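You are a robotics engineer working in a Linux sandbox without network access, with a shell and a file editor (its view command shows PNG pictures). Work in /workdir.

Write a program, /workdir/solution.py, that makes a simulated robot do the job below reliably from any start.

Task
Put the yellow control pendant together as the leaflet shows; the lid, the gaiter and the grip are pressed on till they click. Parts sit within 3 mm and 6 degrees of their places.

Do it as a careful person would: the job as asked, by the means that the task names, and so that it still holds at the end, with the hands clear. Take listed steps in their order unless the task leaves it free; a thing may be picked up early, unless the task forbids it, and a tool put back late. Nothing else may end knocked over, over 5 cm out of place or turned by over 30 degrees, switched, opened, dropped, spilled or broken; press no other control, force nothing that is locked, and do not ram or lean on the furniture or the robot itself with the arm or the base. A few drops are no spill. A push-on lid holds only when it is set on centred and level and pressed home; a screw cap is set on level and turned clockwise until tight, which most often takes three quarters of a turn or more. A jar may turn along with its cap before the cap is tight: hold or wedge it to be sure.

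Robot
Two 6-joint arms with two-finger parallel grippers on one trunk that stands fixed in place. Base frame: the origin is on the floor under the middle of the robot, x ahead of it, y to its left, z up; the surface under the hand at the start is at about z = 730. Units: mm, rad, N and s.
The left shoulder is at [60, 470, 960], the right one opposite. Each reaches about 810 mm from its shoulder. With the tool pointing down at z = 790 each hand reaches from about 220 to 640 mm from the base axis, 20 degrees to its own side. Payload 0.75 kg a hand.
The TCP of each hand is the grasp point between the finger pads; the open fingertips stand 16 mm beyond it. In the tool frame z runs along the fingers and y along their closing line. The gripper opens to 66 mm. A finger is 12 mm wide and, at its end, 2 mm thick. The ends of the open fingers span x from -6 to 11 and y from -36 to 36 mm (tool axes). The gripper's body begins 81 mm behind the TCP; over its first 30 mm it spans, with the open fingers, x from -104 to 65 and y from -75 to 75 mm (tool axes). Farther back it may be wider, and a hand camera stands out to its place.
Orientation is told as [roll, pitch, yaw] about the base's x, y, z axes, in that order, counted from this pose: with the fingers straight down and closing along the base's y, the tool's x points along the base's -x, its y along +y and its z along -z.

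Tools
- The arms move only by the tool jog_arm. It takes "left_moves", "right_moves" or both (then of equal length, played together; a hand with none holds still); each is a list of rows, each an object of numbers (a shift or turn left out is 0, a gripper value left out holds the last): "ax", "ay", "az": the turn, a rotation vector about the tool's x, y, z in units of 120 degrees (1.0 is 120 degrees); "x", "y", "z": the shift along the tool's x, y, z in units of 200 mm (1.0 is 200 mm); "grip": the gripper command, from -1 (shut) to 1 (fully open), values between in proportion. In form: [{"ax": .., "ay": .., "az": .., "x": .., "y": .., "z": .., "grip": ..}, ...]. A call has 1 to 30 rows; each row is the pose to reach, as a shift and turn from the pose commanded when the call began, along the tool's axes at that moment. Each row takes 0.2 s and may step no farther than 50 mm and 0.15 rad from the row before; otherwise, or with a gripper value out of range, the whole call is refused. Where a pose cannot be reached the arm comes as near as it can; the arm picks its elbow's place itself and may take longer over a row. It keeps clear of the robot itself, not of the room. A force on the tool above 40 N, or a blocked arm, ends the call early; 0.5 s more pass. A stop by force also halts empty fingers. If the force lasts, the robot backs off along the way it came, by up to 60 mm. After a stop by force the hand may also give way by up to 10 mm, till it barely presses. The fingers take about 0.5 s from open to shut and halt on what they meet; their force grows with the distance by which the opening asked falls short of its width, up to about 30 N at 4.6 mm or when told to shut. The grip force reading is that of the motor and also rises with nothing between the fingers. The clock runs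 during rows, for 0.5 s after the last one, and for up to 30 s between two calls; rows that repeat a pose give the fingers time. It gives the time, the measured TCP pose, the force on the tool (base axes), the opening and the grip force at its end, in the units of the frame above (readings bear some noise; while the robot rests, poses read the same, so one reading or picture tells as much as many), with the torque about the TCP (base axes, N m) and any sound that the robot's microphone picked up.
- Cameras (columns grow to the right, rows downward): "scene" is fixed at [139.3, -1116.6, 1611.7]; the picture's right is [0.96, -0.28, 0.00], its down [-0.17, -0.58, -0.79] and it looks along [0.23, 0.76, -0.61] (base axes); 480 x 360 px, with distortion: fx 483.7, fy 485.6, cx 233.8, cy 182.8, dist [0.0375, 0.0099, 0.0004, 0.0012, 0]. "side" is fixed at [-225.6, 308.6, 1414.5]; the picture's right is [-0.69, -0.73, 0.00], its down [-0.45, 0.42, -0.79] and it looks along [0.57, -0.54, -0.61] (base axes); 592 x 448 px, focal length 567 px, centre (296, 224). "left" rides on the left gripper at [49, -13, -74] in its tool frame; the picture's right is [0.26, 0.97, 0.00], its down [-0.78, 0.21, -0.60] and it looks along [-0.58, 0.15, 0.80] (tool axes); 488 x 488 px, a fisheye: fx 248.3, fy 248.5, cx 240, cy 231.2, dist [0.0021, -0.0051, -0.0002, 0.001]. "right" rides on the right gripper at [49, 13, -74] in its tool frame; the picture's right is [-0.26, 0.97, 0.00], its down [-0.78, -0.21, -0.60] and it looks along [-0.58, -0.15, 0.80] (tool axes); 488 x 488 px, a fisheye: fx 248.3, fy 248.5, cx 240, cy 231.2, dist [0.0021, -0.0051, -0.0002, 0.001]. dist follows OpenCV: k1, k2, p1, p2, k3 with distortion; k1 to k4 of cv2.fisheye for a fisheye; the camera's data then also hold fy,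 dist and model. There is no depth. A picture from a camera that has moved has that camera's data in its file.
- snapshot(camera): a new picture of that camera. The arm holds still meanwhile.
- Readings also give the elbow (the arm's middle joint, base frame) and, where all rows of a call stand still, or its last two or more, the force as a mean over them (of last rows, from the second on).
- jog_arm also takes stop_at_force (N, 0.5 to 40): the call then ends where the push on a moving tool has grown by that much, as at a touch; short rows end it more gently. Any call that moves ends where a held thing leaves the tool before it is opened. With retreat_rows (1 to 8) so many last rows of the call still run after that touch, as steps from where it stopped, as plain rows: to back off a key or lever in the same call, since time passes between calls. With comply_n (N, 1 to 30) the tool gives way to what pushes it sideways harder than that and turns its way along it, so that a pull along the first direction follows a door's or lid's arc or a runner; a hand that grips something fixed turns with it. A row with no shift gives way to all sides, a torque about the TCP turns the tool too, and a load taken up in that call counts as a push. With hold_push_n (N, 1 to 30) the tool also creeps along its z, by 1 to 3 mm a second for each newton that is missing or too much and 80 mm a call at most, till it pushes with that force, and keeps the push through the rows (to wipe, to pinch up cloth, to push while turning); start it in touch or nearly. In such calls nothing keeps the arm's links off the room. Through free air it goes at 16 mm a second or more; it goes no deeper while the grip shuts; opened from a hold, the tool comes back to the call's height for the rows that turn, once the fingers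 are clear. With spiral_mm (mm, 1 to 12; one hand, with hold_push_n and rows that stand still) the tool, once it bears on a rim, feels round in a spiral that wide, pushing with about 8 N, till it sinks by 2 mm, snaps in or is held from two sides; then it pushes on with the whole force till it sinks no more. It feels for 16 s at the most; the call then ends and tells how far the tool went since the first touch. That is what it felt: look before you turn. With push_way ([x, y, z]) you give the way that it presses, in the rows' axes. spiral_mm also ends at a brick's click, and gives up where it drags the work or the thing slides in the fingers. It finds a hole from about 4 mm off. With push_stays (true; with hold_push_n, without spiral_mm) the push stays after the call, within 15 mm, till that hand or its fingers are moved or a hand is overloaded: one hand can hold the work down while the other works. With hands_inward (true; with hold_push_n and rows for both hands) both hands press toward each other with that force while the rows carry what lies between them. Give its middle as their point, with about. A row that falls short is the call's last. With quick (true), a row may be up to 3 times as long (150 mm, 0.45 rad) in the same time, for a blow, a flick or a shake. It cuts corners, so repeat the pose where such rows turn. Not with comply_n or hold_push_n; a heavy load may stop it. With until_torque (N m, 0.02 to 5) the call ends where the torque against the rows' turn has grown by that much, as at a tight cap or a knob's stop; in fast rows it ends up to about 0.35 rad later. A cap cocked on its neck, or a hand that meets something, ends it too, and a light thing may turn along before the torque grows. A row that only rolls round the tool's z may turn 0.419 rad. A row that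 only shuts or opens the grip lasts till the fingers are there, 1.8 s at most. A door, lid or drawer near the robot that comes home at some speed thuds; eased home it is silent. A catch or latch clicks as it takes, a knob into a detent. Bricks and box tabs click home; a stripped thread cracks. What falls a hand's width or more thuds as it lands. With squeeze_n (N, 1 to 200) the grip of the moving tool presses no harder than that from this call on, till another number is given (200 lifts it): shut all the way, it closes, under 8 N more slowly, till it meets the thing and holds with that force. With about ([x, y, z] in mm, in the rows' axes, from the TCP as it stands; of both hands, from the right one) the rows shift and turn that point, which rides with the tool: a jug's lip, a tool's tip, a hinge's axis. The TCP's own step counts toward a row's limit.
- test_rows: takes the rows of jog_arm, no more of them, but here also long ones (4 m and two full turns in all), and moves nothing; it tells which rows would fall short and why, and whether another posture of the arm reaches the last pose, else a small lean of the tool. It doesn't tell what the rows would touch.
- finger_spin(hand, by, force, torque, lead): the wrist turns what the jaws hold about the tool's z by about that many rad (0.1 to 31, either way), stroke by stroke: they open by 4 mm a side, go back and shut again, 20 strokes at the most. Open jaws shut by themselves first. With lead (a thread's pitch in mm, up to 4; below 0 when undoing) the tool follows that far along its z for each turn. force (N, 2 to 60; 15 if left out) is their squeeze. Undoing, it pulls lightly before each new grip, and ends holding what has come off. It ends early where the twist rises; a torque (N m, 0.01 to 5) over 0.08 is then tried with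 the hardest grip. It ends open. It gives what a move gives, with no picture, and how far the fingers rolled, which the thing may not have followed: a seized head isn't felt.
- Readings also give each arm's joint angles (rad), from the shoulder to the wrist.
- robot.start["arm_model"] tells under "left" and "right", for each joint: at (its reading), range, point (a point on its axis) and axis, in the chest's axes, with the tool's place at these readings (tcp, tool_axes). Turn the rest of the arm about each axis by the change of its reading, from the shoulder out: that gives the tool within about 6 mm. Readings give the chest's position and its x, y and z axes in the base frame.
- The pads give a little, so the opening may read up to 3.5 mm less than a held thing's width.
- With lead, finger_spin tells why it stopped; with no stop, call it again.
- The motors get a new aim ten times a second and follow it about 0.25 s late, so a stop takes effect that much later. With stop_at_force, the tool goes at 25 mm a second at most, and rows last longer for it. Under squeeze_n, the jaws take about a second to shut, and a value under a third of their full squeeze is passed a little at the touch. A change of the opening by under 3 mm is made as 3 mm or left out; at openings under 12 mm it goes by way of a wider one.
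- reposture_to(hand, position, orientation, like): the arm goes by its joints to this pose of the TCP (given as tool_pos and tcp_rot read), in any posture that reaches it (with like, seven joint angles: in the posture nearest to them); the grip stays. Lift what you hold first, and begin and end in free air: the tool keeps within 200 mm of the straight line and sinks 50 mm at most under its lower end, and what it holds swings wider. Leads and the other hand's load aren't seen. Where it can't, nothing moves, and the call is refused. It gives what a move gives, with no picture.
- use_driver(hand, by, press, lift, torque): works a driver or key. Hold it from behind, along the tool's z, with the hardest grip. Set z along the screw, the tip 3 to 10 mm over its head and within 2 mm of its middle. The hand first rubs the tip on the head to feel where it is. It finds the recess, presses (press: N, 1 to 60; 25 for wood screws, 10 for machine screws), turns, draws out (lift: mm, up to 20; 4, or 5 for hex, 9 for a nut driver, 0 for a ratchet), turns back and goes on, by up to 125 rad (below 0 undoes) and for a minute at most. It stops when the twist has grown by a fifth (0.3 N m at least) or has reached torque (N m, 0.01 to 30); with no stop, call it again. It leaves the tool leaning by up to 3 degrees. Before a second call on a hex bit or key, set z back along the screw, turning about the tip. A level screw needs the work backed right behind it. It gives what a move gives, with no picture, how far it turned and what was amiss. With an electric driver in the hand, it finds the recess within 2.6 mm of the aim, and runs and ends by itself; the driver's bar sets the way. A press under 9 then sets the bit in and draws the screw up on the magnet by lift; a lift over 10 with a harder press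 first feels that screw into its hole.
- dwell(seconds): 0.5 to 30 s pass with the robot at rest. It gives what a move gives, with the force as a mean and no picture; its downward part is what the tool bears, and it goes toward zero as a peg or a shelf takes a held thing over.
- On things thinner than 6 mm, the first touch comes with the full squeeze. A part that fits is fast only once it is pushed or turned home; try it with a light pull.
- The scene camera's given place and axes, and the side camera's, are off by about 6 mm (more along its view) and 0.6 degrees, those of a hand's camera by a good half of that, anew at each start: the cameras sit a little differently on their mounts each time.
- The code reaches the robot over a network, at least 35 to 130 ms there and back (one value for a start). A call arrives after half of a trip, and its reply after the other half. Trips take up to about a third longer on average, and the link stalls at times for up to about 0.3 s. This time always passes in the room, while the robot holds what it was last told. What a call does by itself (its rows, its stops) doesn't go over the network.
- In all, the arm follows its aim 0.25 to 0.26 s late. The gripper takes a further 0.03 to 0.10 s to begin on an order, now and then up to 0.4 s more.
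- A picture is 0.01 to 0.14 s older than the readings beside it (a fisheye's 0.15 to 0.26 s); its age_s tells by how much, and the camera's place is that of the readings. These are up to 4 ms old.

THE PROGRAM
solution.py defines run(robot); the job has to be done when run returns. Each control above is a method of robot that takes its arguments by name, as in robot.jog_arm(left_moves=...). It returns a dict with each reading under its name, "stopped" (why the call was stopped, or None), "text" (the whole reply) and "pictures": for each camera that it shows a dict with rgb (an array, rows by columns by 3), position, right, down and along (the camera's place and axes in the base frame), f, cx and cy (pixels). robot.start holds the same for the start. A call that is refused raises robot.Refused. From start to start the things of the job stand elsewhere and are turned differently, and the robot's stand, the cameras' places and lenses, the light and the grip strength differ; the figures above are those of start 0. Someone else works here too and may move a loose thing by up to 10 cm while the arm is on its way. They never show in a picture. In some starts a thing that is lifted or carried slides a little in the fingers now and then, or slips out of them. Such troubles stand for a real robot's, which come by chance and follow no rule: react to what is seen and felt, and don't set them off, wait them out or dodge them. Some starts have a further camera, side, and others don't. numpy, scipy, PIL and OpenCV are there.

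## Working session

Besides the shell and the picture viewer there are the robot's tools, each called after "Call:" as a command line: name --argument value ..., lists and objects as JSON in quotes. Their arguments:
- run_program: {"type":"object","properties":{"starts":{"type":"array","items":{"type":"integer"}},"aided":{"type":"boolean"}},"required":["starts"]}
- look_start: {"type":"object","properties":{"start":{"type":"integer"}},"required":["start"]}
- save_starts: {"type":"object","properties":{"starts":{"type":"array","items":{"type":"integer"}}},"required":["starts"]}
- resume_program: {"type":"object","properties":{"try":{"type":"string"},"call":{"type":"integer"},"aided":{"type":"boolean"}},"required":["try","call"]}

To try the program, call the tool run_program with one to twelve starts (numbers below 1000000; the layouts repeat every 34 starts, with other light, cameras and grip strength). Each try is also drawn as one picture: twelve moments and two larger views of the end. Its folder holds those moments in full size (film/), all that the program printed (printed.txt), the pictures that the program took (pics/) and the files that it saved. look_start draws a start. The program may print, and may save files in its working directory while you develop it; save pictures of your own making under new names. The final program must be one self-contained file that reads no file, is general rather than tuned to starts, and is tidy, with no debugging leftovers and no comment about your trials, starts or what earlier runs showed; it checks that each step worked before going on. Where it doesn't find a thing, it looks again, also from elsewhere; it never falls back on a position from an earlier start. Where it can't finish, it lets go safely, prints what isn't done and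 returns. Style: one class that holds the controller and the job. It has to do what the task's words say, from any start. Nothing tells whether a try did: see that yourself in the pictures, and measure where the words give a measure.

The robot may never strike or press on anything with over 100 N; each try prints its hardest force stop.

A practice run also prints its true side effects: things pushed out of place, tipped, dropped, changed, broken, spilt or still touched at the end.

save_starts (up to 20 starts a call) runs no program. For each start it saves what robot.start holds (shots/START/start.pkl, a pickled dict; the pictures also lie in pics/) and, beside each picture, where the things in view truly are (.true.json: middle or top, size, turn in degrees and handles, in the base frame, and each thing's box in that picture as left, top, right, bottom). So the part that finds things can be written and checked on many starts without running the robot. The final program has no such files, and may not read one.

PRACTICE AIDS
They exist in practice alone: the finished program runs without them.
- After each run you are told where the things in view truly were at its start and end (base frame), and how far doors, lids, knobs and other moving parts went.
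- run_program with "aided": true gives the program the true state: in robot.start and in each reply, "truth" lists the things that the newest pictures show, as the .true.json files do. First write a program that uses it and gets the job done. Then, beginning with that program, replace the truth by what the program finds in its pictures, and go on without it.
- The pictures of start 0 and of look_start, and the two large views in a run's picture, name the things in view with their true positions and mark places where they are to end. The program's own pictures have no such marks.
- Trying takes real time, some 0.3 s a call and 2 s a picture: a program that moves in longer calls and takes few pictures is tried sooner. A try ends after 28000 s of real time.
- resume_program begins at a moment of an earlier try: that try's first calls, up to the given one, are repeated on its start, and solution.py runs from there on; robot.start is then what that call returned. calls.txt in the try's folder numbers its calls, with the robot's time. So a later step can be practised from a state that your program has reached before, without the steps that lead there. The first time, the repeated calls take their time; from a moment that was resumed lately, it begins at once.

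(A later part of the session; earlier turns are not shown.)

Call:
run_program --starts '[370,371,372,373,374,375,376,377,378,379,380,381]' --aided false

```text
start 370: the program ran to its end; ended at 1082 s after 633 calls; force stops 0; side effects: none; picture: runs/057_start370/film.png
truly, at the start (base frame, mm): pendant case middle [420.0, -160.0, 754.0], turned -90.0 degrees; slot grommet middle [533.0, -188.0, 739.0], turned -102.0 degrees; damper ring middle [331.0, -75.0, 736.0], turned 32.0 degrees; slot grommet middle [252.0, -331.0, 739.0], turned 1.0 degrees; damper ring middle [310.0, -144.0, 736.0], turned 156.0 degrees; joystick board middle [373.0, 147.0, 778.0], turned 90.0 degrees; rubber keypad middle [465.0, -340.0, 744.0], turned 97.0 degrees; lid gasket middle [448.0, 70.0, 744.0], turned -102.0 degrees; clamp collar middle [280.0, -249.0, 734.0], turned -30.0 degrees; pendant lid middle [238.0, 62.0, 738.0], turned -84.0 degrees; stick gaiter middle [400.0, -394.0, 747.0], turned -81.0 degrees; stick grip middle [282.0, -430.0, 743.0], turned 66.0 degrees; wooden board rest middle [411.0, 78.0, 736.0], turned -102.0 degrees; pendant leaflet middle [694.0, -105.0, 863.0], turned -98.0 degrees
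truly, at the end (base frame, mm): pendant case middle [420.0, -160.0, 754.0], turned -90.0 degrees; slot grommet middle [420.0, -250.0, 765.0], turned -90.0 degrees; damper ring middle [420.0, -222.0, 752.0], turned 97.0 degrees; slot grommet middle [420.0, -70.0, 765.0], turned 90.0 degrees; damper ring middle [420.0, -98.0, 752.0], turned -98.0 degrees; joystick board middle [420.0, -160.0, 795.0], turned -90.0 degrees; rubber keypad middle [420.0, -135.0, 774.0], turned -90.0 degrees; lid gasket middle [420.0, -160.0, 776.0], turned -90.0 degrees; clamp collar middle [420.0, -195.0, 791.0], turned -74.0 degrees; pendant lid middle [420.0, -160.0, 779.0], turned -90.0 degrees; stick gaiter middle [420.0, -195.0, 800.0], turned -29.0 degrees; stick grip middle [420.0, -195.0, 832.0], turned -102.0 degrees; wooden board rest middle [410.0, 78.0, 736.0], turned -102.0 degrees; pendant leaflet middle [694.0, -105.0, 863.0], turned -98.0 degrees
The pendant is put together.

start 371: the program ran to its end; ended at 1132 s after 671 calls; force stops 0; side effects: none; picture: runs/057_start371/film.png
truly, at the start (base frame, mm): pendant case middle [447.0, -97.0, 754.0], turned -91.0 degrees; slot grommet middle [321.0, -154.0, 739.0], turned -179.0 degrees; damper ring middle [365.0, -363.0, 736.0], turned 56.0 degrees; slot grommet middle [492.0, -258.0, 739.0], turned -160.0 degrees; damper ring middle [280.0, -85.0, 736.0], turned -78.0 degrees; joystick board middle [593.0, 215.0, 767.0], turned -92.0 degrees; rubber keypad middle [496.0, -447.0, 744.0], turned 97.0 degrees; lid gasket middle [518.0, 150.0, 744.0], turned -98.0 degrees; clamp collar middle [326.0, -268.0, 734.0], turned 134.0 degrees; pendant lid middle [300.0, 146.0, 738.0],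 turned 98.0 degrees; stick gaiter middle [431.0, -329.0, 747.0], turned -22.0 degrees; stick grip middle [567.0, -92.0, 743.0], turned 103.0 degrees; wooden board rest middle [481.0, 155.0, 736.0], turned -98.0 degrees; pendant leaflet middle [707.0, -101.0, 863.0], turned -93.0 degrees
truly, at the end (base frame, mm): pendant case middle [447.0, -97.0, 754.0], turned -91.0 degrees; slot grommet middle [445.0, -187.0, 765.0], turned 89.0 degrees; slot grommet middle [448.0, -8.0, 765.0], turned 89.0 degrees; damper ring middle [448.0, -35.0, 752.0], turned 9.0 degrees; joystick board middle [447.0, -98.0, 795.0], turned -91.0 degrees; rubber keypad middle [447.0, -73.0, 774.0], turned -91.0 degrees; lid gasket middle [447.0, -97.0, 776.0], turned 89.0 degrees; clamp collar middle [447.0, -132.0, 791.0], turned -77.0 degrees; pendant lid middle [447.0, -97.0, 779.0], turned -91.0 degrees; stick gaiter middle [446.0, -132.0, 800.0], turned 64.0 degrees; stick grip middle [446.0, -133.0, 832.0], turned 41.0 degrees; wooden board rest middle [481.0, 156.0, 736.0], turned -98.0 degrees
truly, parts that move: stapler arm turns from 0 (shut) to 9 (open) degrees: -0 at the start, -0 to -0 on the way, -0 at the end
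The pendant is put together.

start 372: the program ran to its end; ended at 1085 s after 645 calls; force stops 0; side effects: none; picture: runs/057_start372/film.png
truly, at the start (base frame, mm): pendant case middle [528.0, -186.0, 754.0], turned -93.0 degrees; slot grommet middle [401.0, -419.0, 739.0], turned 180.0 degrees; damper ring middle [359.0, -244.0, 736.0], turned -149.0 degrees; slot grommet middle [323.0, -343.0, 739.0], turned 144.0 degrees; damper ring middle [332.0, -404.0, 736.0], turned 13.0 degrees; joystick board middle [422.0, -81.0, 767.0], turned 77.0 degrees; rubber keypad middle [482.0, -396.0, 744.0], turned 102.0 degrees; lid gasket middle [534.0, 93.0, 744.0], turned -84.0 degrees; clamp collar middle [339.0, -129.0, 734.0], turned -119.0 degrees; pendant lid middle [288.0, 28.0, 738.0], turned 84.0 degrees; stick gaiter middle [410.0, -336.0, 747.0], turned 21.0 degrees; stick grip middle [364.0, 73.0, 743.0], turned -25.0 degrees; wooden board rest middle [496.0, 89.0, 736.0], turned -84.0 degrees
truly, at the end (base frame, mm): pendant case middle [528.0, -186.0, 754.0], turned -93.0 degrees; slot grommet middle [524.0, -276.0, 765.0], turned -93.0 degrees; damper ring middle [526.0, -248.0, 752.0], turned -81.0 degrees; slot grommet middle [533.0, -96.0, 765.0], turned -93.0 degrees; damper ring middle [531.0, -124.0, 752.0], turned -99.0 degrees; joystick board middle [529.0, -185.0, 795.0], turned -93.0 degrees; rubber keypad middle [530.0, -161.0, 774.0], turned -93.0 degrees; lid gasket middle [529.0, -185.0, 776.0], turned -93.0 degrees; clamp collar middle [526.0, -220.0, 791.0], turned -153.0 degrees; pendant lid middle [528.0, -186.0, 779.0], turned -93.0 degrees; stick gaiter middle [527.0, -221.0, 800.0], turned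 29.0 degrees; stick grip middle [527.0, -220.0, 832.0], turned -166.0 degrees; wooden board rest middle [493.0, 91.0, 736.0], turned -84.0 degrees
The pendant is put together.

start 373: the program ran to its end; ended at 1248 s after 708 calls; force stops 0; side effects: none; picture: runs/057_start373/film.png
truly, at the start (base frame, mm): pendant case middle [408.0, -111.0, 754.0], turned -93.0 degrees; slot grommet middle [239.0, -114.0, 739.0], turned 133.0 degrees; damper ring middle [537.0, -177.0, 736.0], turned 165.0 degrees; slot grommet middle [306.0, -428.0, 739.0], turned 41.0 degrees; damper ring middle [224.0, -303.0, 736.0], turned -118.0 degrees; joystick board middle [371.0, 144.0, 779.0], turned -73.0 degrees; rubber keypad middle [510.0, -252.0, 744.0], turned 9.0 degrees; lid gasket middle [453.0, 117.0, 744.0], turned -90.0 degrees; clamp collar middle [512.0, -76.0, 734.0], turned 71.0 degrees; pendant lid middle [256.0, 41.0, 738.0], turned -109.0 degrees; stick gaiter middle [424.0, -340.0, 747.0], turned 49.0 degrees; stick grip middle [379.0, -268.0, 743.0], turned -154.0 degrees; wooden board rest middle [415.0, 117.0, 736.0], turned -90.0 degrees
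truly, at the end (base frame, mm): pendant case middle [408.0, -111.0, 754.0], turned -93.0 degrees; slot grommet middle [403.0, -201.0, 765.0], turned -93.0 degrees; damper ring middle [405.0, -173.0, 752.0], turned 144.0 degrees; slot grommet middle [413.0, -21.0, 765.0], turned -93.0 degrees; damper ring middle [412.0, -49.0, 752.0], turned 79.0 degrees; joystick board middle [408.0, -111.0, 795.0], turned -93.0 degrees; rubber keypad middle [409.0, -86.0, 774.0], turned -93.0 degrees; lid gasket middle [409.0, -111.0, 776.0], turned 87.0 degrees; clamp collar middle [407.0, -147.0, 791.0], turned 101.0 degrees; pendant lid middle [408.0, -111.0, 779.0], turned -93.0 degrees; stick gaiter middle [407.0, -146.0, 800.0], turned 103.0 degrees; stick grip middle [406.0, -146.0, 832.0], turned 120.0 degrees; wooden board rest middle [414.0, 117.0, 736.0], turned -90.0 degrees
The pendant is put together.

start 374: the program ran to its end; ended at 1075 s after 618 calls; force stops 0; side effects: none; picture: runs/057_start374/film.png
truly, at the start (base frame, mm): pendant case middle [457.0, -210.0, 754.0], turned -91.0 degrees; slot grommet middle [482.0, -45.0, 739.0], turned 117.0 degrees; damper ring middle [422.0, -397.0, 736.0], turned 44.0 degrees; slot grommet middle [323.0, -331.0, 739.0], turned -62.0 degrees; damper ring middle [335.0, -393.0, 736.0], turned 25.0 degrees; joystick board middle [613.0, 96.0, 771.0], turned -99.0 degrees; rubber keypad middle [557.0, -278.0, 744.0], turned 163.0 degrees; lid gasket middle [545.0, 58.0, 744.0], turned -93.0 degrees; clamp collar middle [305.0, -183.0, 734.0], turned -87.0 degrees; pendant lid middle [341.0, 84.0, 738.0], turned -71.0 degrees; stick gaiter middle [503.0, -376.0, 747.0], turned 86.0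 degrees; stick grip middle [372.0, -192.0, 743.0], turned 31.0 degrees; wooden board rest middle [507.0, 60.0, 736.0], turned -93.0 degrees
truly, at the end (base frame, mm): pendant case middle [457.0, -210.0, 754.0], turned -91.0 degrees; damper ring middle [458.0, -147.0, 752.0], turned 150.0 degrees; slot grommet middle [455.0, -300.0, 765.0], turned -92.0 degrees; damper ring middle [455.0, -272.0, 752.0], turned 99.0 degrees; joystick board middle [457.0, -209.0, 795.0], turned -91.0 degrees; rubber keypad middle [457.0, -185.0, 774.0], turned -91.0 degrees; lid gasket middle [457.0, -210.0, 776.0], turned -91.0 degrees; clamp collar middle [456.0, -245.0, 791.0], turned -100.0 degrees; pendant lid middle [457.0, -210.0, 779.0], turned -91.0 degrees; stick gaiter middle [456.0, -245.0, 800.0], turned 84.0 degrees; stick grip middle [456.0, -244.0, 832.0], turned -74.0 degrees; wooden board rest middle [505.0, 61.0, 736.0], turned -93.0 degrees; pendant leaflet middle [746.0, -259.0, 863.0], turned -82.0 degrees
truly, parts that move: stapler arm turns from 0 (shut) to 9 (open) degrees: -0 at the start, -0 to -0 on the way, -0 at the end
The pendant is put together.

start 375: the program ran to its end; ended at 1121 s after 672 calls; force stops 0; side effects: none; picture: runs/057_start375/film.png
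truly, at the start (base frame, mm): pendant case middle [422.0, -137.0, 754.0], turned -88.0 degrees; slot grommet middle [538.0, -35.0, 739.0], turned -10.0 degrees; damper ring middle [467.0, -326.0, 736.0], turned 80.0 degrees; slot grommet middle [344.0, -366.0, 739.0], turned -177.0 degrees; damper ring middle [546.0, -383.0, 736.0], turned -89.0 degrees; joystick board middle [383.0, 105.0, 778.0], turned 113.0 degrees; rubber keypad middle [472.0, -463.0, 744.0], turned 76.0 degrees; lid gasket middle [509.0, 106.0, 744.0], turned -82.0 degrees; clamp collar middle [322.0, -99.0, 734.0], turned 81.0 degrees; pendant lid middle [230.0, 62.0, 738.0], turned -91.0 degrees; stick gaiter middle [526.0, -201.0, 747.0], turned -99.0 degrees; stick grip middle [247.0, -153.0, 743.0], turned 177.0 degrees; wooden board rest middle [471.0, 101.0, 736.0], turned -82.0 degrees; pendant leaflet middle [668.0, -138.0, 863.0], turned -90.0 degrees
truly, at the end (base frame, mm): pendant case middle [422.0, -137.0, 754.0], turned -88.0 degrees; slot grommet middle [425.0, -227.0, 765.0], turned 92.0 degrees; damper ring middle [420.0, -75.0, 752.0], turned -25.0 degrees; slot grommet middle [420.0, -47.0, 765.0], turned -88.0 degrees; damper ring middle [424.0, -199.0, 752.0], turned 11.0 degrees; joystick board middle [422.0, -137.0, 795.0], turned -88.0 degrees; rubber keypad middle [421.0, -112.0, 774.0], turned -88.0 degrees; lid gasket middle [422.0, -138.0, 776.0], turned 92.0 degrees; clamp collar middle [424.0, -173.0, 791.0], turned -8.0 degrees; pendant lid middle [422.0, -137.0, 779.0], turned -88.0 degrees; stick gaiter middle [424.0, -172.0, 800.0], turned 23.0 degrees; stick grip middle [423.0, -172.0, 832.0], turned 150.0 degrees; wooden board rest middle [470.0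, 101.0, 736.0], turned -82.0 degrees; pendant leaflet middle [668.0, -138.0, 863.0], turned -90.0 degrees
The pendant is put together.

start 376: the program ran to its end; ended at 1204 s after 706 calls; force stops 0; side effects: none; picture: runs/057_start376/film.png
truly, at the start (base frame, mm): pendant case middle [520.0, -110.0, 754.0], turned -90.0 degrees; slot grommet middle [612.0, -73.0, 739.0], turned -49.0 degrees; damper ring middle [651.0, -321.0, 736.0], turned -82.0 degrees; slot grommet middle [359.0, -303.0, 739.0], turned -10.0 degrees; damper ring middle [670.0, -241.0, 736.0], turned 45.0 degrees; joystick board middle [497.0, 220.0, 778.0], turned 75.0 degrees; rubber keypad middle [540.0, -267.0, 744.0], turned 120.0 degrees; lid gasket middle [570.0, 138.0, 744.0], turned -108.0 degrees; clamp collar middle [361.0, -60.0, 734.0], turned 62.0 degrees; pendant lid middle [330.0, 95.0, 738.0], turned -92.0 degrees; stick gaiter middle [499.0, -431.0, 747.0], turned 147.0 degrees; stick grip middle [569.0, -460.0, 743.0], turned 162.0 degrees; wooden board rest middle [533.0, 149.0, 736.0], turned -108.0 degrees; pendant leaflet middle [747.0, 7.0, 863.0], turned -88.0 degrees
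truly, at the end (base frame, mm): pendant case middle [519.0, -110.0, 754.0], turned -90.0 degrees; slot grommet middle [519.0, -20.0, 765.0], turned -90.0 degrees; slot grommet middle [520.0, -201.0, 765.0], turned -90.0 degrees; damper ring middle [520.0, -173.0, 752.0], turned 92.0 degrees; joystick board middle [519.0, -110.0, 795.0], turned -90.0 degrees; rubber keypad middle [519.0, -85.0, 774.0], turned 90.0 degrees; lid gasket middle [519.0, -111.0, 776.0], turned -90.0 degrees; clamp collar middle [519.0, -145.0, 791.0], turned 39.0 degrees; pendant lid middle [519.0, -110.0, 779.0], turned -90.0 degrees; stick gaiter middle [519.0, -145.0, 800.0], turned 62.0 degrees; stick grip middle [519.0, -145.0, 832.0], turned 61.0 degrees; wooden board rest middle [533.0, 149.0, 736.0], turned -107.0 degrees
The pendant is put together.

start 377: the program ran to its end; ended at 921 s after 587 calls; force stops 0; side effects: none; picture: runs/057_start377/film.png
truly, at the start (base frame, mm): pendant case middle [397.0, -134.0, 754.0], turned 79.0 degrees; slot grommet middle [232.0, -75.0, 739.0], turned 63.0 degrees; damper ring middle [543.0, -108.0, 736.0], turned -109.0 degrees; slot grommet middle [370.0, -303.0, 739.0], turned 173.0 degrees; damper ring middle [249.0, -380.0, 736.0], turned -106.0 degrees; joystick board middle [408.0, 211.0, 780.0], turned 90.0 degrees; rubber keypad middle [499.0, -441.0, 744.0], turned 5.0 degrees; lid gasket middle [477.0, 164.0, 744.0], turned -88.0 degrees; clamp collar middle [273.0, -214.0, 734.0], turned -78.0 degrees; pendant lid middle [263.0, 131.0, 738.0], turned -69.0 degrees; stick gaiter middle [507.0, -233.0, 747.0], turned 98.0 degrees; stick grip middle [456.0, -361.0, 743.0], turned 155.0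 degrees; wooden board rest middle [439.0, 163.0, 736.0], turned -88.0 degrees
truly, at the end (base frame, mm): pendant case middle [397.0, -134.0, 754.0], turned 79.0 degrees; slot grommet middle [414.0, -45.0, 765.0], turned -101.0 degrees; damper ring middle [386.0, -194.0, 752.0], turned -170.0 degrees; slot grommet middle [380.0, -222.0, 765.0], turned -101.0 degrees; joystick board middle [397.0, -133.0, 795.0], turned 79.0 degrees; rubber keypad middle [392.0, -158.0, 774.0], turned 79.0 degrees; lid gasket middle [397.0, -134.0, 776.0], turned -101.0 degrees; clamp collar middle [403.0, -99.0, 791.0], turned -134.0 degrees; pendant lid middle [397.0, -134.0, 779.0], turned 79.0 degrees; stick gaiter middle [404.0, -99.0, 800.0], turned -117.0 degrees; stick grip middle [404.0, -99.0, 832.0], turned -127.0 degrees; wooden board rest middle [438.0, 164.0, 736.0], turned -88.0 degrees
The pendant is put together.

start 378: the program ran to its end; ended at 1016 s after 609 calls; force stops 0; side effects: none; picture: runs/057_start378/film.png
truly, at the start (base frame, mm): pendant case middle [449.0, -123.0, 754.0], turned 113.0 degrees; slot grommet middle [247.0, -260.0, 739.0], turned 48.0 degrees; damper ring middle [306.0, -55.0, 736.0], turned 170.0 degrees; slot grommet middle [409.0, -381.0, 739.0], turned 22.0 degrees; damper ring middle [508.0, -398.0, 736.0], turned -25.0 degrees; joystick board middle [476.0, 271.0, 773.0], turned -96.0 degrees; rubber keypad middle [397.0, -326.0, 744.0], turned -170.0 degrees; lid gasket middle [508.0, 151.0, 744.0], turned -115.0 degrees; clamp collar middle [333.0, -407.0, 734.0], turned -61.0 degrees; pendant lid middle [267.0, 94.0, 738.0], turned -94.0 degrees; stick gaiter middle [530.0, -313.0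, 747.0], turned 83.0 degrees; stick grip middle [310.0, -98.0, 743.0], turned 42.0 degrees; wooden board rest middle [473.0, 167.0, 736.0], turned -115.0 degrees; pendant leaflet middle [689.0, -213.0, 863.0], turned -86.0 degrees
truly, at the end (base frame, mm): pendant case middle [449.0, -123.0, 754.0], turned 113.0 degrees; slot grommet middle [413.0, -40.0, 765.0], turned -67.0 degrees; damper ring middle [425.0, -66.0, 752.0], turned -67.0 degrees; slot grommet middle [484.0, -206.0, 765.0], turned 113.0 degrees; damper ring middle [474.0, -180.0, 752.0], turned 74.0 degrees; joystick board middle [449.0, -123.0, 795.0], turned 113.0 degrees; rubber keypad middle [458.0, -146.0, 774.0], turned -67.0 degrees; lid gasket middle [449.0, -123.0, 776.0], turned 113.0 degrees; clamp collar middle [435.0, -91.0, 791.0], turned -172.0 degrees; pendant lid middle [449.0, -123.0, 779.0], turned 113.0 degrees; stick gaiter middle [435.0, -91.0, 800.0], turned 153.0 degrees; stick grip middle [435.0, -91.0, 832.0], turned 144.0 degrees; wooden board rest middle [474.0, 167.0, 736.0], turned -115.0 degrees; pendant leaflet middle [689.0, -213.0, 863.0], turned -86.0 degrees
The pendant is put together.

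start 379: the program ran to its end; ended at 1173 s after 676 calls; force stops 0; side effects: none; picture: runs/057_start379/film.png
truly, at the start (base frame, mm): pendant case middle [425.0, -109.0, 754.0], turned -84.0 degrees; slot grommet middle [248.0, -89.0, 739.0], turned -80.0 degrees; damper ring middle [530.0, -32.0, 736.0], turned 19.0 degrees; slot grommet middle [535.0, -402.0, 739.0], turned 159.0 degrees; damper ring middle [458.0, -336.0, 736.0], turned 106.0 degrees; joystick board middle [418.0, 246.0, 775.0], turned -110.0 degrees; rubber keypad middle [484.0, -285.0, 744.0], turned 82.0 degrees; lid gasket middle [491.0, 156.0, 744.0], turned -95.0 degrees; clamp collar middle [287.0, -282.0, 734.0], turned -159.0 degrees; pendant lid middle [272.0, 114.0, 738.0], turned -101.0 degrees; stick gaiter middle [281.0, -378.0, 747.0], turned 31.0 degrees; stick grip middle [361.0, -328.0, 743.0], turned -24.0 degrees; wooden board rest middle [453.0, 159.0, 736.0], turned -95.0 degrees; pendant leaflet middle [674.0, -130.0, 863.0], turned -87.0 degrees
truly, at the end (base frame, mm): pendant case middle [425.0, -109.0, 754.0], turned -84.0 degrees; slot grommet middle [415.0, -19.0, 765.0], turned 96.0 degrees; damper ring middle [432.0, -171.0, 752.0], turned -49.0 degrees; slot grommet middle [435.0, -198.0, 765.0], turned -85.0 degrees; damper ring middle [418.0, -47.0, 752.0], turned 11.0 degrees; joystick board middle [425.0, -108.0, 795.0], turned -84.0 degrees; rubber keypad middle [422.0, -84.0, 774.0], turned -84.0 degrees; lid gasket middle [425.0, -109.0, 776.0], turned 96.0 degrees; clamp collar middle [428.0, -143.0, 791.0], turned -159.0 degrees; pendant lid middle [425.0, -109.0, 779.0], turned -84.0 degrees; stick gaiter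 middle [429.0, -144.0, 800.0], turned -31.0 degrees; stick grip middle [428.0, -143.0, 832.0], turned -104.0 degrees; wooden board rest middle [451.0, 160.0, 736.0], turned -95.0 degrees; pendant leaflet middle [674.0, -130.0, 863.0], turned -87.0 degrees
The pendant is put together.

start 380: the program ran to its end; ended at 440 s after 181 calls; force stops 0; side effects: none; picture: runs/057_start380/film.png
truly, at the start (base frame, mm): pendant case middle [431.0, -195.0, 754.0], turned 85.0 degrees; slot grommet middle [250.0, -368.0, 739.0], turned 121.0 degrees; damper ring middle [400.0, -361.0, 736.0], turned -55.0 degrees; slot grommet middle [222.0, -207.0, 739.0], turned 16.0 degrees; damper ring middle [265.0, -162.0, 736.0], turned 91.0 degrees; joystick board middle [357.0, 89.0, 779.0], turned -103.0 degrees; rubber keypad middle [461.0, -394.0, 744.0], turned 45.0 degrees; lid gasket middle [438.0, 70.0, 744.0], turned -103.0 degrees; clamp collar middle [203.0, -116.0, 734.0], turned 163.0 degrees; pendant lid middle [273.0, 95.0, 738.0], turned 91.0 degrees; stick gaiter middle [324.0, -142.0, 747.0], turned 133.0 degrees; stick grip middle [237.0, -318.0, 743.0], turned -26.0 degrees; wooden board rest middle [401.0, 79.0, 736.0], turned -103.0 degrees; pendant leaflet middle [660.0, -205.0, 863.0], turned -76.0 degrees
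truly, at the end (base frame, mm): pendant case middle [431.0, -195.0, 754.0], turned 85.0 degrees; slot grommet middle [190.0, -333.0, 739.0], turned 108.0 degrees; damper ring middle [400.0, -361.0, 736.0], turned -55.0 degrees; slot grommet middle [222.0, -207.0, 739.0], turned 16.0 degrees; damper ring middle [265.0, -162.0, 736.0], turned 91.0 degrees; joystick board middle [357.0, 89.0, 779.0], turned -103.0 degrees; rubber keypad middle [461.0, -394.0, 744.0], turned 45.0 degrees; lid gasket middle [438.0, 70.0, 744.0], turned -103.0 degrees; clamp collar middle [203.0, -116.0, 734.0], turned 163.0 degrees; pendant lid middle [273.0, 95.0, 738.0], turned 91.0 degrees; stick gaiter middle [324.0, -142.0, 747.0], turned 133.0 degrees; stick grip middle [237.0, -318.0, 743.0], turned -26.0 degrees; wooden board rest middle [401.0, 79.0, 736.0], turned -103.0 degrees; pendant leaflet middle [660.0, -205.0, 863.0], turned -76.0 degrees
truly, parts that move: stapler arm turns from 0 (shut) to 9 (open) degrees: -0 at the start, -0 to -0 on the way, -0 at the end
Stopped: the slot grommet was not found. Not fitted: slot grommet, slot grommet, damper ring, damper ring, joystick board, keypad, gasket, lid, gaiter, collar, grip

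start 381: the program ran to its end; ended at 1314 s after 697 calls; force stops 0; side effects: none; picture: runs/057_start381/film.png
truly, at the start (base frame, mm): pendant case middle [429.0, -76.0, 754.0], turned -4.0 degrees; slot grommet middle [350.0, -382.0, 739.0], turned -72.0 degrees; damper ring middle [449.0, -186.0, 736.0], turned 13.0 degrees; slot grommet middle [407.0, -417.0, 739.0], turned -112.0 degrees; damper ring middle [558.0, -213.0, 736.0], turned 148.0 degrees; joystick board middle [420.0, 123.0, 779.0], turned -97.0 degrees; rubber keypad middle [296.0, -266.0, 744.0], turned 75.0 degrees; lid gasket middle [503.0, 113.0, 744.0], turned -97.0 degrees; clamp collar middle [472.0, -402.0, 734.0], turned -170.0 degrees; pendant lid middle [309.0, 120.0, 738.0], turned -83.0 degrees; stick gaiter middle [511.0, -289.0, 747.0], turned 4.0 degrees; stick grip middle [501.0, -169.0, 743.0], turned -29.0 degrees; wooden board rest middle [465.0, 118.0, 736.0], turned -97.0 degrees
truly, at the end (base frame, mm): pendant case middle [429.0, -76.0, 754.0], turned -4.0 degrees; slot grommet middle [339.0, -70.0, 765.0], turned 176.0 degrees; damper ring middle [491.0, -81.0, 752.0], turned -176.0 degrees; slot grommet middle [519.0, -82.0, 765.0], turned 176.0 degrees; damper ring middle [367.0, -71.0, 752.0], turned -103.0 degrees; joystick board middle [429.0, -76.0, 795.0], turned -4.0 degrees; rubber keypad middle [404.0, -75.0, 774.0], turned -4.0 degrees; lid gasket middle [430.0, -76.0, 776.0], turned 176.0 degrees; clamp collar middle [464.0, -79.0, 791.0], turned 97.0 degrees; pendant lid middle [429.0, -76.0, 779.0], turned -4.0 degrees; stick gaiter middle [464.0, -79.0, 800.0], turned -87.0 degrees; stick grip middle [463.0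, -79.0, 832.0], turned -92.0 degrees; wooden board rest middle [463.0, 118.0, 736.0], turned -97.0 degrees
The pendant is put together.
```

```bash
cd /workdir && ls runs/057_start380 runs/057_start380/pics | head -80 && cat runs/057_start380/printed.txt && cut -c1-150 runs/057_start380/calls.txt | sed -n 55,185p
```

```text
runs/057_start380:
calls.txt
film
film.png
pics
printed.txt
solution.py

runs/057_start380/pics:
000_left.json
000_left.png
000_right.json
000_right.png
000_scene.json
000_scene.png
000_side.json
000_side.png
003_left.json
003_left.png
006_left.json
006_left.png
009_right.json
009_right.png
012_right.json
012_right.png
014_right.json
014_right.png
017_right.json
017_right.png
019_right.json
019_right.png
022_right.json
022_right.png
024_right.json
024_right.png
027_right.json
027_right.png
031_right.json
031_right.png
035_left.json
035_left.png
038_left.json
038_left.png
041_left.json
041_left.png
043_left.json
043_left.png
046_left.json
046_left.png
050_right.json
050_right.png
052_right.json
052_right.png
055_right.json
055_right.png
057_right.json
057_right.png
060_right.json
060_right.png
062_right.json
062_right.png
065_right.json
065_right.png
068_right.json
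068_right.png
071_right.json
071_right.png
074_right.json
074_right.png
078_left.json
078_left.png
080_left.json
080_left.png
084_right.json
084_right.png
086_right.json
086_right.png
089_right.json
089_right.png
091_right.json
Stopped: the slot grommet was not found. Not fitted: slot grommet, slot grommet, damper ring, damper ring, joystick board, keypad, gasket, lid, gaiter, collar, grip
55 121.2 s jog_arm
56 121.2 s snapshot
57 124.7 s jog_arm
58 124.8 s snapshot
59 131.6 s jog_arm
60 134.4 s jog_arm
61 134.5 s snapshot
62 136.9 s jog_arm
63 137.0 s snapshot
64 139.2 s jog_arm
65 141.6 s jog_arm
66 141.7 s snapshot
67 144.3 s jog_arm
68 144.4 s snapshot
69 147.2 s jog_arm
70 147.3 s snapshot
71 149.9 s jog_arm
72 150.0 s snapshot
73 160.5 s jog_arm
74 160.6 s snapshot
75 165.2 s jog_arm
76 165.3 s snapshot
77 171.4 s jog_arm
78 171.5 s snapshot
79 174.9 s jog_arm
80 175.0 s snapshot
81 182.6 s jog_arm
82 184.8 s jog_arm
83 184.9 s snapshot
84 187.5 s jog_arm
85 187.7 s snapshot
86 190.7 s jog_arm
87 190.8 s snapshot
88 193.6 s jog_arm
89 197.0 s jog_arm
90 197.1 s snapshot
91 199.9 s jog_arm
92 199.9 s snapshot
93 202.8 s jog_arm
94 202.9 s snapshot
95 206.1 s jog_arm
96 206.2 s snapshot
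97 208.4 s jog_arm
98 208.4 s snapshot
99 220.5 s jog_arm
100 225.9 s jog_arm
101 226.0 s snapshot
102 231.9 s jog_arm
103 232.0 s snapshot
104 235.8 s jog_arm
105 235.9 s snapshot
106 242.9 s jog_arm
107 246.5 s jog_arm
108 246.6 s snapshot
109 252.4 s jog_arm
110 252.5 s snapshot
111 256.5 s jog_arm
112 256.6 s snapshot
113 263.6 s jog_arm
114 263.7 s snapshot
115 269.6 s jog_arm
116 269.7 s snapshot
117 274.4 s jog_arm
118 274.5 s snapshot
119 280.6 s jog_arm
120 280.6 s snapshot
121 284.1 s jog_arm
122 284.2 s snapshot
123 291.8 s jog_arm
124 294.6 s jog_arm
125 294.7 s snapshot
126 297.1 s jog_arm
127 297.2 s snapshot
128 299.6 s jog_arm
129 302.0 s jog_arm
130 302.1 s snapshot
131 304.7 s jog_arm
132 304.8 s snapshot
133 307.6 s jog_arm
134 307.7 s snapshot
135 310.3 s jog_arm
136 310.4 s snapshot
137 321.1 s jog_arm
138 321.2 s snapshot
139 326.9 s jog_arm
140 327.0 s snapshot
141 330.6 s jog_arm
142 330.7 s snapshot
143 339.9 s jog_arm
144 340.0 s snapshot
145 346.1 s jog_arm
146 346.1 s snapshot
147 349.6 s jog_arm
148 349.6 s snapshot
149 356.6 s jog_arm
150 358.8 s jog_arm
151 359.0 s snapshot
152 361.6 s jog_arm
153 361.7 s snapshot
154 364.7 s jog_arm
155 364.8 s snapshot
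156 367.6 s jog_arm
157 371.0 s jog_arm
158 371.1 s snapshot
159 373.9 s jog_arm
160 374.0 s snapshot
161 376.8 s jog_arm
162 376.9 s snapshot
163 379.9 s jog_arm
164 380.0 s snapshot
165 382.2 s jog_arm
166 382.3 s snapshot
167 395.2 s jog_arm
168 400.8 s jog_arm
169 400.9 s snapshot
170 406.8 s jog_arm
171 406.8 s snapshot
172 410.6 s jog_arm
173 410.7 s snapshot
174 418.1 s jog_arm
175 422.1 s jog_arm
176 422.2 s snapshot
177 428.1 s jog_arm
178 428.1 s snapshot
179 432.2 s jog_arm
180 432.3 s snapshot
181 440.1 s jog_arm
```

View /workdir/runs/057_start380/film.png

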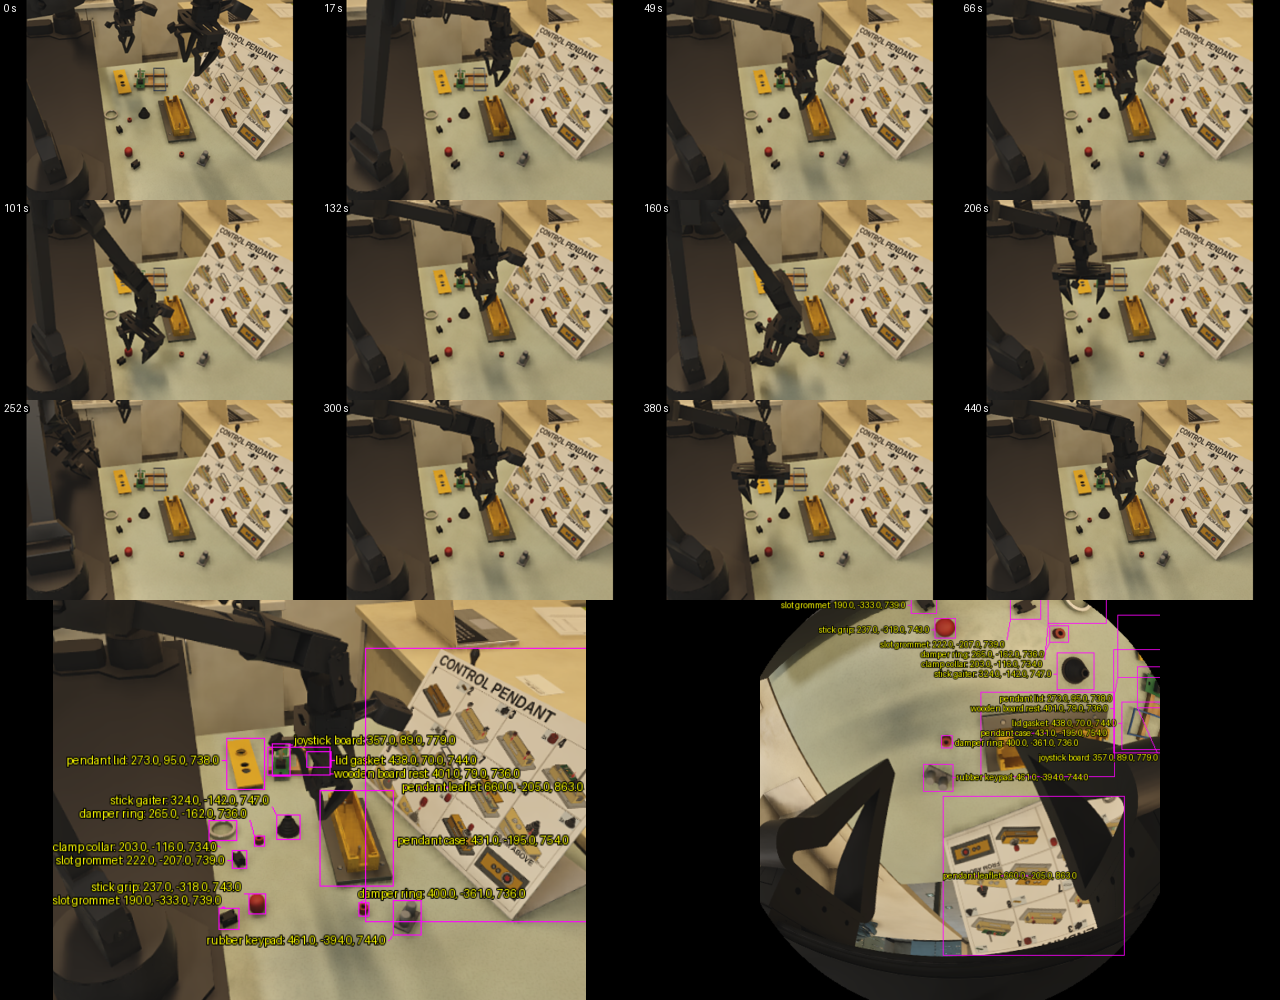

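```bash
cd /workdir && cat dev_solution.py && cat eng.py | head -170 && cat lg.sh && grep -n "note(" src/*.py | wc -l && cp dev_solution.py solution.py
```

```text
import sys; sys.path.insert(0,'/workdir')
from eng import *
def run(robot): dev_run(robot)
import glob,time
_src=''.join(open(_f).read() for _f in sorted(glob.glob('/workdir/src/*.py')))
import os,linecache
_fn='/workdir/_all.py'; linecache.cache[_fn]=(len(_src),None,_src.splitlines(True),_fn)
exec(compile(_src,_fn,'exec'))
np.set_printoptions(precision=2,suppress=True,linewidth=200)
def _fmt(a):
    if isinstance(a,(float,np.floating)): return '%.3g'%a if abs(a)<10 else '%.1f'%a
    return str(a)
import builtins
LOG=[None]
def tolog():
    LOG[0]=open('log.txt','w',buffering=1)
def log(*a,**k): builtins.print(*a,file=LOG[0],**k)
def print(*a,**k): log(*a,**k)
PendantJob.note=lambda self,*a: log('[%s]'%getattr(self,'reply',{}).get('time',0),*map(_fmt,a))
import dv,pickle
def wrap(angle, period=2*np.pi): return (angle+period/2)%period-period/2
def levelled(pose): return frame(pose[:3,3],yaw=heading(pose))
def draw(pic,items,s=2,scene=(),gam=0.8,box=None):
    im=np.clip(255*(dv.up(pic.rgb,s).clip(0,255)/255.)**gam,0,255).astype(np.uint8)
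    for k,(sol,T) in enumerate(items):
        o=Outline(pic,sol,T,[x for j,x in enumerate(items) if j!=k]+list(scene))
        if not len(o.points): continue
        o.search(T,1.5); m=o.misses(T)
        for u,mm,w in zip(o.pixels,m,o.quality):
            cv2.circle(im,(int(round(((u[0]+.5)*s-.5)*8)),int(round(((u[1]+.5)*s-.5)*8))),7,(0,255,0) if abs(mm)<0.8 and w>0.3 else (255,0,255),-1,cv2.LINE_AA,3)
    if box is not None: im=im[box[1]*s:box[3]*s,box[0]*s:box[2]*s]
    return im[::-1,::-1] if pic.fisheye else im
def tpose(t): return frame([t['centre'][0],t['centre'][1],t['foot_top_z'][0]],yaw=np.radians(t['yaw']))
def thing(e,n,i=0): return [t for t in e if t['name']==n][i]
def simple_mask(pic):
    d=(pic.rgb.max(2)<62).astype(np.uint8)
    d=cv2.morphologyEx(d,cv2.MORPH_OPEN,np.ones((5,5)))
    n,l=cv2.connectedComponents(d); m=(l==l[2,2])|(l==l[485,2])|(l==l[485,485])|(l==l[2,485])
    return cv2.dilate(m.astype(np.uint8),np.ones((5,5)))
def multifit(model,par,free,views,rounds=(4,3,2,1.5,1.5),spread=(5,5,5,.1,.1,.1),verbose=True):
    """views: list of [pic,pose,scene]; fits the poses and the model's free dims."""
    par=dict(par)
    for reach in rounds:
        sol=model(**par); H=np.zeros((len(free),)*2); g=np.zeros(len(free)); ag=[]
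        for v in views:
            pic,T,scene=v[:3]
            T,a,inf=fit_shape(pic,sol,T,spread,scene,reaches=(reach,)); v[1]=T; ag.append(a)
            if not free: continue
            o=Outline(pic,sol,T,scene)
            if len(o.points)<8: continue
            ow=o.search(T,reach); m=o.misses(T)
            w=ow/(1+(m/max(.5,reach/4))**2)**2
            J=np.stack([(o.misses(T@step(n))-m)/n.sum() for n in np.diag([.02]*3+[2e-4]*3)],1)
            eye=apply(inverse(T),pic.pose[:3,3]); K=[]
            from scipy.spatial import cKDTree
            def allp(sl):
                out=[]
                for s0,s1 in zip(sol,sl):
                    e=s1.edges(eye,0.1); out+= [x[0] for x in e]
                return np.vstack(out)
            P0=allp(sol); t0=cKDTree(P0); q0=P0[t0.query(o.points)[1]]
            def pr(P): return np.sum(pic.project(apply(T,P))*o.across,1)
            for f in free:
                p2=dict(par); p2[f]+=0.25; P1=allp(model(**p2)); q1=P1[cKDTree(P1).query(q0)[1]]
                K.append((pr(q1)-pr(q0))/0.25)
            K=np.array(K).T; K[np.abs(K)<0.15]=0
            A=J.T@(w[:,None]*J)+np.diag(np.array(spread,float)**-2.)*.8; B=J.T@(w[:,None]*K)
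            H+=K.T@(w[:,None]*K)-B.T@np.linalg.solve(A,B); g+=K.T@(w*m)-B.T@np.linalg.solve(A,J.T@(w*m))
        if free:
            d=-np.linalg.solve(H+np.eye(len(free))*1,g); sd=np.sqrt(np.diag(np.linalg.inv(H+np.eye(len(free))*1)))
            for f,x in zip(free,d): par[f]+=float(np.clip(x,-1.5,1.5))
        if verbose: print(reach,'agree %.2f'%np.mean(ag),{f:round(par[f],2) for f in free})
    if free and verbose: print('sd',dict(zip(free,sd.round(2).tolist())))
    return par
def aspic(d):
    p=Picture.__new__(Picture); p.__dict__=dict(d); p.rgb=p.rgb.astype(np.float32); return p
def gam(im,g=.75,top=255.): return np.clip(255*(np.clip(im,0,255)/top)**g,0,255).astype(np.uint8)
def crop(p,P,half,size=300,img=None,s=1):
    u=p.project(np.array(P,float)); r=max(8,half*p.focal[0]/norm(P-p.pose[:3,3]))
    k=size/(2*r); M=np.array([[-k,0,size/2+k*u[0]],[0,-k,size/2+k*u[1]]])
    return cv2.warpAffine(gam(p.rgb),M,(size,size),flags=cv2.INTER_CUBIC),M
def show(p,items,P,half,size=300,scene=()):
    im,M=crop(p,P,half,size)
    for k,(sol,T) in enumerate(items):
        o=Outline(p,sol,T,[x for j,x in enumerate(items) if j!=k]+list(scene),spacing=2)
        if not len(o.points): continue
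        o.search(T,1.5); m=o.misses(T)
        for u,mm,w in zip(o.pixels@M[:,:2].T+M[:,2],m,o.quality):
            cv2.circle(im,(int(u[0]*8),int(u[1]*8)),8,(0,255,0) if abs(mm)<0.8 and w>0.3 else (255,0,255),-1,cv2.LINE_AA,3)
    return im
NAMES={'slot grommet':GROMMET,'damper ring':DAMPER,'joystick board':BOARD,'rubber keypad':KEYPAD,'lid gasket':GASKET,'pendant lid':LID,'stick gaiter':GAITER,'clamp collar':COLLAR,'stick grip':GRIP,'pendant case':CASE,'wooden board rest':REST,'pendant leaflet':LEAFLET}
def fill(J,tr):
    for t in tr:
        if t['name'] in NAMES:
            for th in J.things:
                if th.kind is NAMES[t['name']] and th.pose is None: th.pose=tpose(t); break
class Spy:
    """counts calls, prints sounds, stops and truth changes"""
    def __init__(s,robot,n=0): s.robot=robot; s.start=robot.start; s.Refused=robot.Refused; s.n=n; s.pics=0; s.last={}; s.truth=robot.start.get('truth')
    def __getattr__(s,name):
        f=getattr(s.robot,name)
        def g(**k):
            s.n+=1; r=f(**k)
            if r.get('stopped'): print('   STOP',s.n,r['stopped'])
            for l in r.get('text','').splitlines():
                if re.search('sound|click|thud|heard|microph',l,re.I): print('   SOUND',s.n,l[:200])
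            for h in ('left','right'):
                w=r.get(h+'_grip_width')
                if w is not None and name=='jog_arm' and 'grip' not in (k.get(h+'_moves') or [{}])[0] and abs(w-s.last.get(h,w))>.3: print('   WIDTH',s.n,h,s.last[h],'->',w,r[h+'_grasp_force'],'t',r['time'])
                if w is not None: s.last[h]=w
            if name=='snapshot':
                s.pics+=1
                if r.get('truth'): s.truth=r['truth']
            return r
        return g
import re
def true_seats(J,names=None):
    tr=J.robot.truth
    if not tr: return
    try: J.robot.case=tpose(thing(tr,'pendant case'))
    except Exception: pass
    for t in tr:
        if t['name'] in NAMES and NAMES[t['name']].grasps and (names is None or NAMES[t['name']] in names):
            print('   TRUE',t['name'],apply(inverse(J.robot.case),t['centre']),'yaw',wrap(t['yaw']-np.degrees(heading(J.robot.case)),360),'tilt',t['tilt'],t['foot_top_z'])
def checkpoint(J,name):
    r=J.robot; J.robot=None
    for t in J.things: t.kind=t.kind.name
    pickle.dump((J,r.n),open(f'ck_{name}.pkl','wb')); KINDS={k.name:k for k in NAMES.values()}
    for t in J.things: t.kind=KINDS[t.kind]
    J.robot=r; print('CHECKPOINT',name,'call',r.n)
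def restore(robot,f):
    J,n=pickle.load(open(f,'rb')); KINDS={k.name:k for k in NAMES.values()}
    for t in J.things: t.kind=KINDS[t.kind]
    J.robot=Spy(robot,n); return J
_fit=fit_shape; _count=[0]
def overlays(on=True):
    def fit(picture,solids,guess,spread,scene=(),*a,**k):
        r=_fit(picture,solids,guess,spread,scene,*a,**k)
        if picture.fisheye:
            P=apply(r[0],np.mean([s.middle for s in solids],0)); half=max(22,1.15*max(norm(apply(r[0],s.middle)-P)+s.radius*.8 for s in solids))
            im=show(picture,[(solids,r[0])],P,min(half,norm(P-picture.pose[:3,3])*.85),330,scene); _count[0]+=1
            cv2.putText(im,'%d: %.2f'%(_count[0],r[1]),(4,16),0,.5,(255,255,255),1); dv.save('f%03d.jpg'%_count[0],im); print('  fit#%d'%_count[0],end=' ')
        return r
    globals()['fit_shape']=fit if on else _fit

def axes(az,tilt,yaw): return about_z(az)@about_y(-tilt)@about_z(yaw-az)@TOOL_DOWN

def versus(J,th,pose=None):
    """truth beside an estimate (pose given) or in the case's frame"""
    tr=getattr(J.robot,'known',None)
    if not tr: return ''
    c=[t for k,t in tr.items() if NAMES.get(t['name']) is th.kind]
    if not c: return 'no truth'
    if pose is not None:
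        P=apply(pose,[0,0,th.kind.height/2]); t=min(c,key=lambda t:norm(P-t['centre']))
        return 'err %s yaw %.0f tilt %d/%d'%(np.round(P-t['centre']),wrap(np.degrees(heading(pose))-t['yaw'],360/th.kind.symmetry if th.kind is not CASE else 360),np.degrees(lean(pose)),t['tilt'])
    C=[t for t in tr.values() if t['name']=='pendant case']
    if not C: return 'no case'
    C=tpose(C[0]); G=(inverse(J.case.pose)@th.goal)[:3,3]+[0,0,th.kind.height/2]
    t=min(c,key=lambda t:norm(apply(inverse(C),t['centre'])-G))
    return 'TRUE %s yaw %.0f tilt %d at %s'%(np.round(apply(inverse(C),t['centre'])-G,1),wrap(t['yaw']-np.degrees(heading(C)),360/th.kind.symmetry),t['tilt'],t['centre'])
PendantJob.versus=versus
class Spy2(Spy):
    def __init__(s,robot,n=0):
        Spy.__init__(s,robot,n); s.known={}; s.learn(robot.start.get('truth'))
    def learn(s,tr):
        used=set()
        for t in sorted(tr or [],key=lambda t:min([norm(np.subtract(t['centre'],u['centre'])) for u in s.known.values() if u['name']==t['name']] or [0])):
            if t['name'] not in NAMES: continue
            keys=[k for k,u in s.known.items() if u['name']==t['name'] and k not in used]
            k=min(keys,key=lambda k:norm(np.subtract(t['centre'],s.known[k]['centre'])),default=None)
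            twin=t['name'] in('slot grommet','damper ring') and sum(u['name']==t['name'] for u in s.known.values())<2
            if k is None or twin and norm(np.subtract(t['centre'],s.known[k]['centre']))>3: k=len(s.known)
#!/bin/bash
# lg.sh RUNGLOB FROM TO : log of parts FROM..TO
f=$(ls -d runs/$1* | tail -1)/log.txt
awk -v a=$2 -v b=${3:-$2} '/^=====/{k=$2} k!="" && k>=a && k<=b' $f | grep -v -E "^   pic|CHECKPOINT" | sed -E 's/ +/ /g; s/\[ /[/g; s/Grasp\(point=//; s/heading=//; s/, cost.*seats=[A-Za-z]*\)//; s/([0-9]\.[0-9])[0-9]+/\1/g' | cut -c1-150
31
```

Call:
run_program --starts '[380]' --aided true

```text
start 380: the program ran to its end; ended at 988 s after 608 calls; force stops 1, the hardest at 41 N; side effects: none; picture: runs/058_start380/film.png
truly, at the start (base frame, mm): pendant case middle [431.0, -195.0, 754.0], turned 85.0 degrees; slot grommet middle [250.0, -368.0, 739.0], turned 121.0 degrees; damper ring middle [400.0, -361.0, 736.0], turned -55.0 degrees; slot grommet middle [222.0, -207.0, 739.0], turned 16.0 degrees; damper ring middle [265.0, -162.0, 736.0], turned 91.0 degrees; joystick board middle [357.0, 89.0, 779.0], turned -103.0 degrees; rubber keypad middle [461.0, -394.0, 744.0], turned 45.0 degrees; lid gasket middle [438.0, 70.0, 744.0], turned -103.0 degrees; clamp collar middle [203.0, -116.0, 734.0], turned 163.0 degrees; pendant lid middle [273.0, 95.0, 738.0], turned 91.0 degrees; stick gaiter middle [324.0, -142.0, 747.0], turned 133.0 degrees; stick grip middle [237.0, -318.0, 743.0], turned -26.0 degrees; wooden board rest middle [401.0, 79.0, 736.0], turned -103.0 degrees; pendant leaflet middle [660.0, -205.0, 863.0], turned -76.0 degrees
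truly, at the end (base frame, mm): pendant case middle [431.0, -195.0, 754.0], turned 85.0 degrees; slot grommet middle [423.0, -285.0, 765.0], turned 84.0 degrees; damper ring middle [437.0, -133.0, 752.0], turned 40.0 degrees; slot grommet middle [439.0, -105.0, 765.0], turned 85.0 degrees; damper ring middle [426.0, -256.0, 752.0], turned 117.0 degrees; joystick board middle [431.0, -194.0, 795.0], turned 85.0 degrees; rubber keypad middle [429.0, -219.0, 774.0], turned 85.0 degrees; lid gasket middle [431.0, -195.0, 776.0], turned -95.0 degrees; clamp collar middle [434.0, -159.0, 791.0], turned 79.0 degrees; pendant lid middle [431.0, -195.0, 779.0], turned 85.0 degrees; stick gaiter middle [434.0, -160.0, 800.0], turned -158.0 degrees; stick grip middle [434.0, -160.0, 832.0], turned 149.0 degrees; wooden board rest middle [400.0, 78.0, 736.0], turned -104.0 degrees; pendant leaflet middle [660.0, -205.0, 863.0], turned -76.0 degrees
truly, parts that move: stapler arm turns from 0 (shut) to 9 (open) degrees: -0 at the start, -0 to -0 on the way, -0 at the end
[660.7] the lid slipped out of the fingers
The pendant is put together. cpu 87
```

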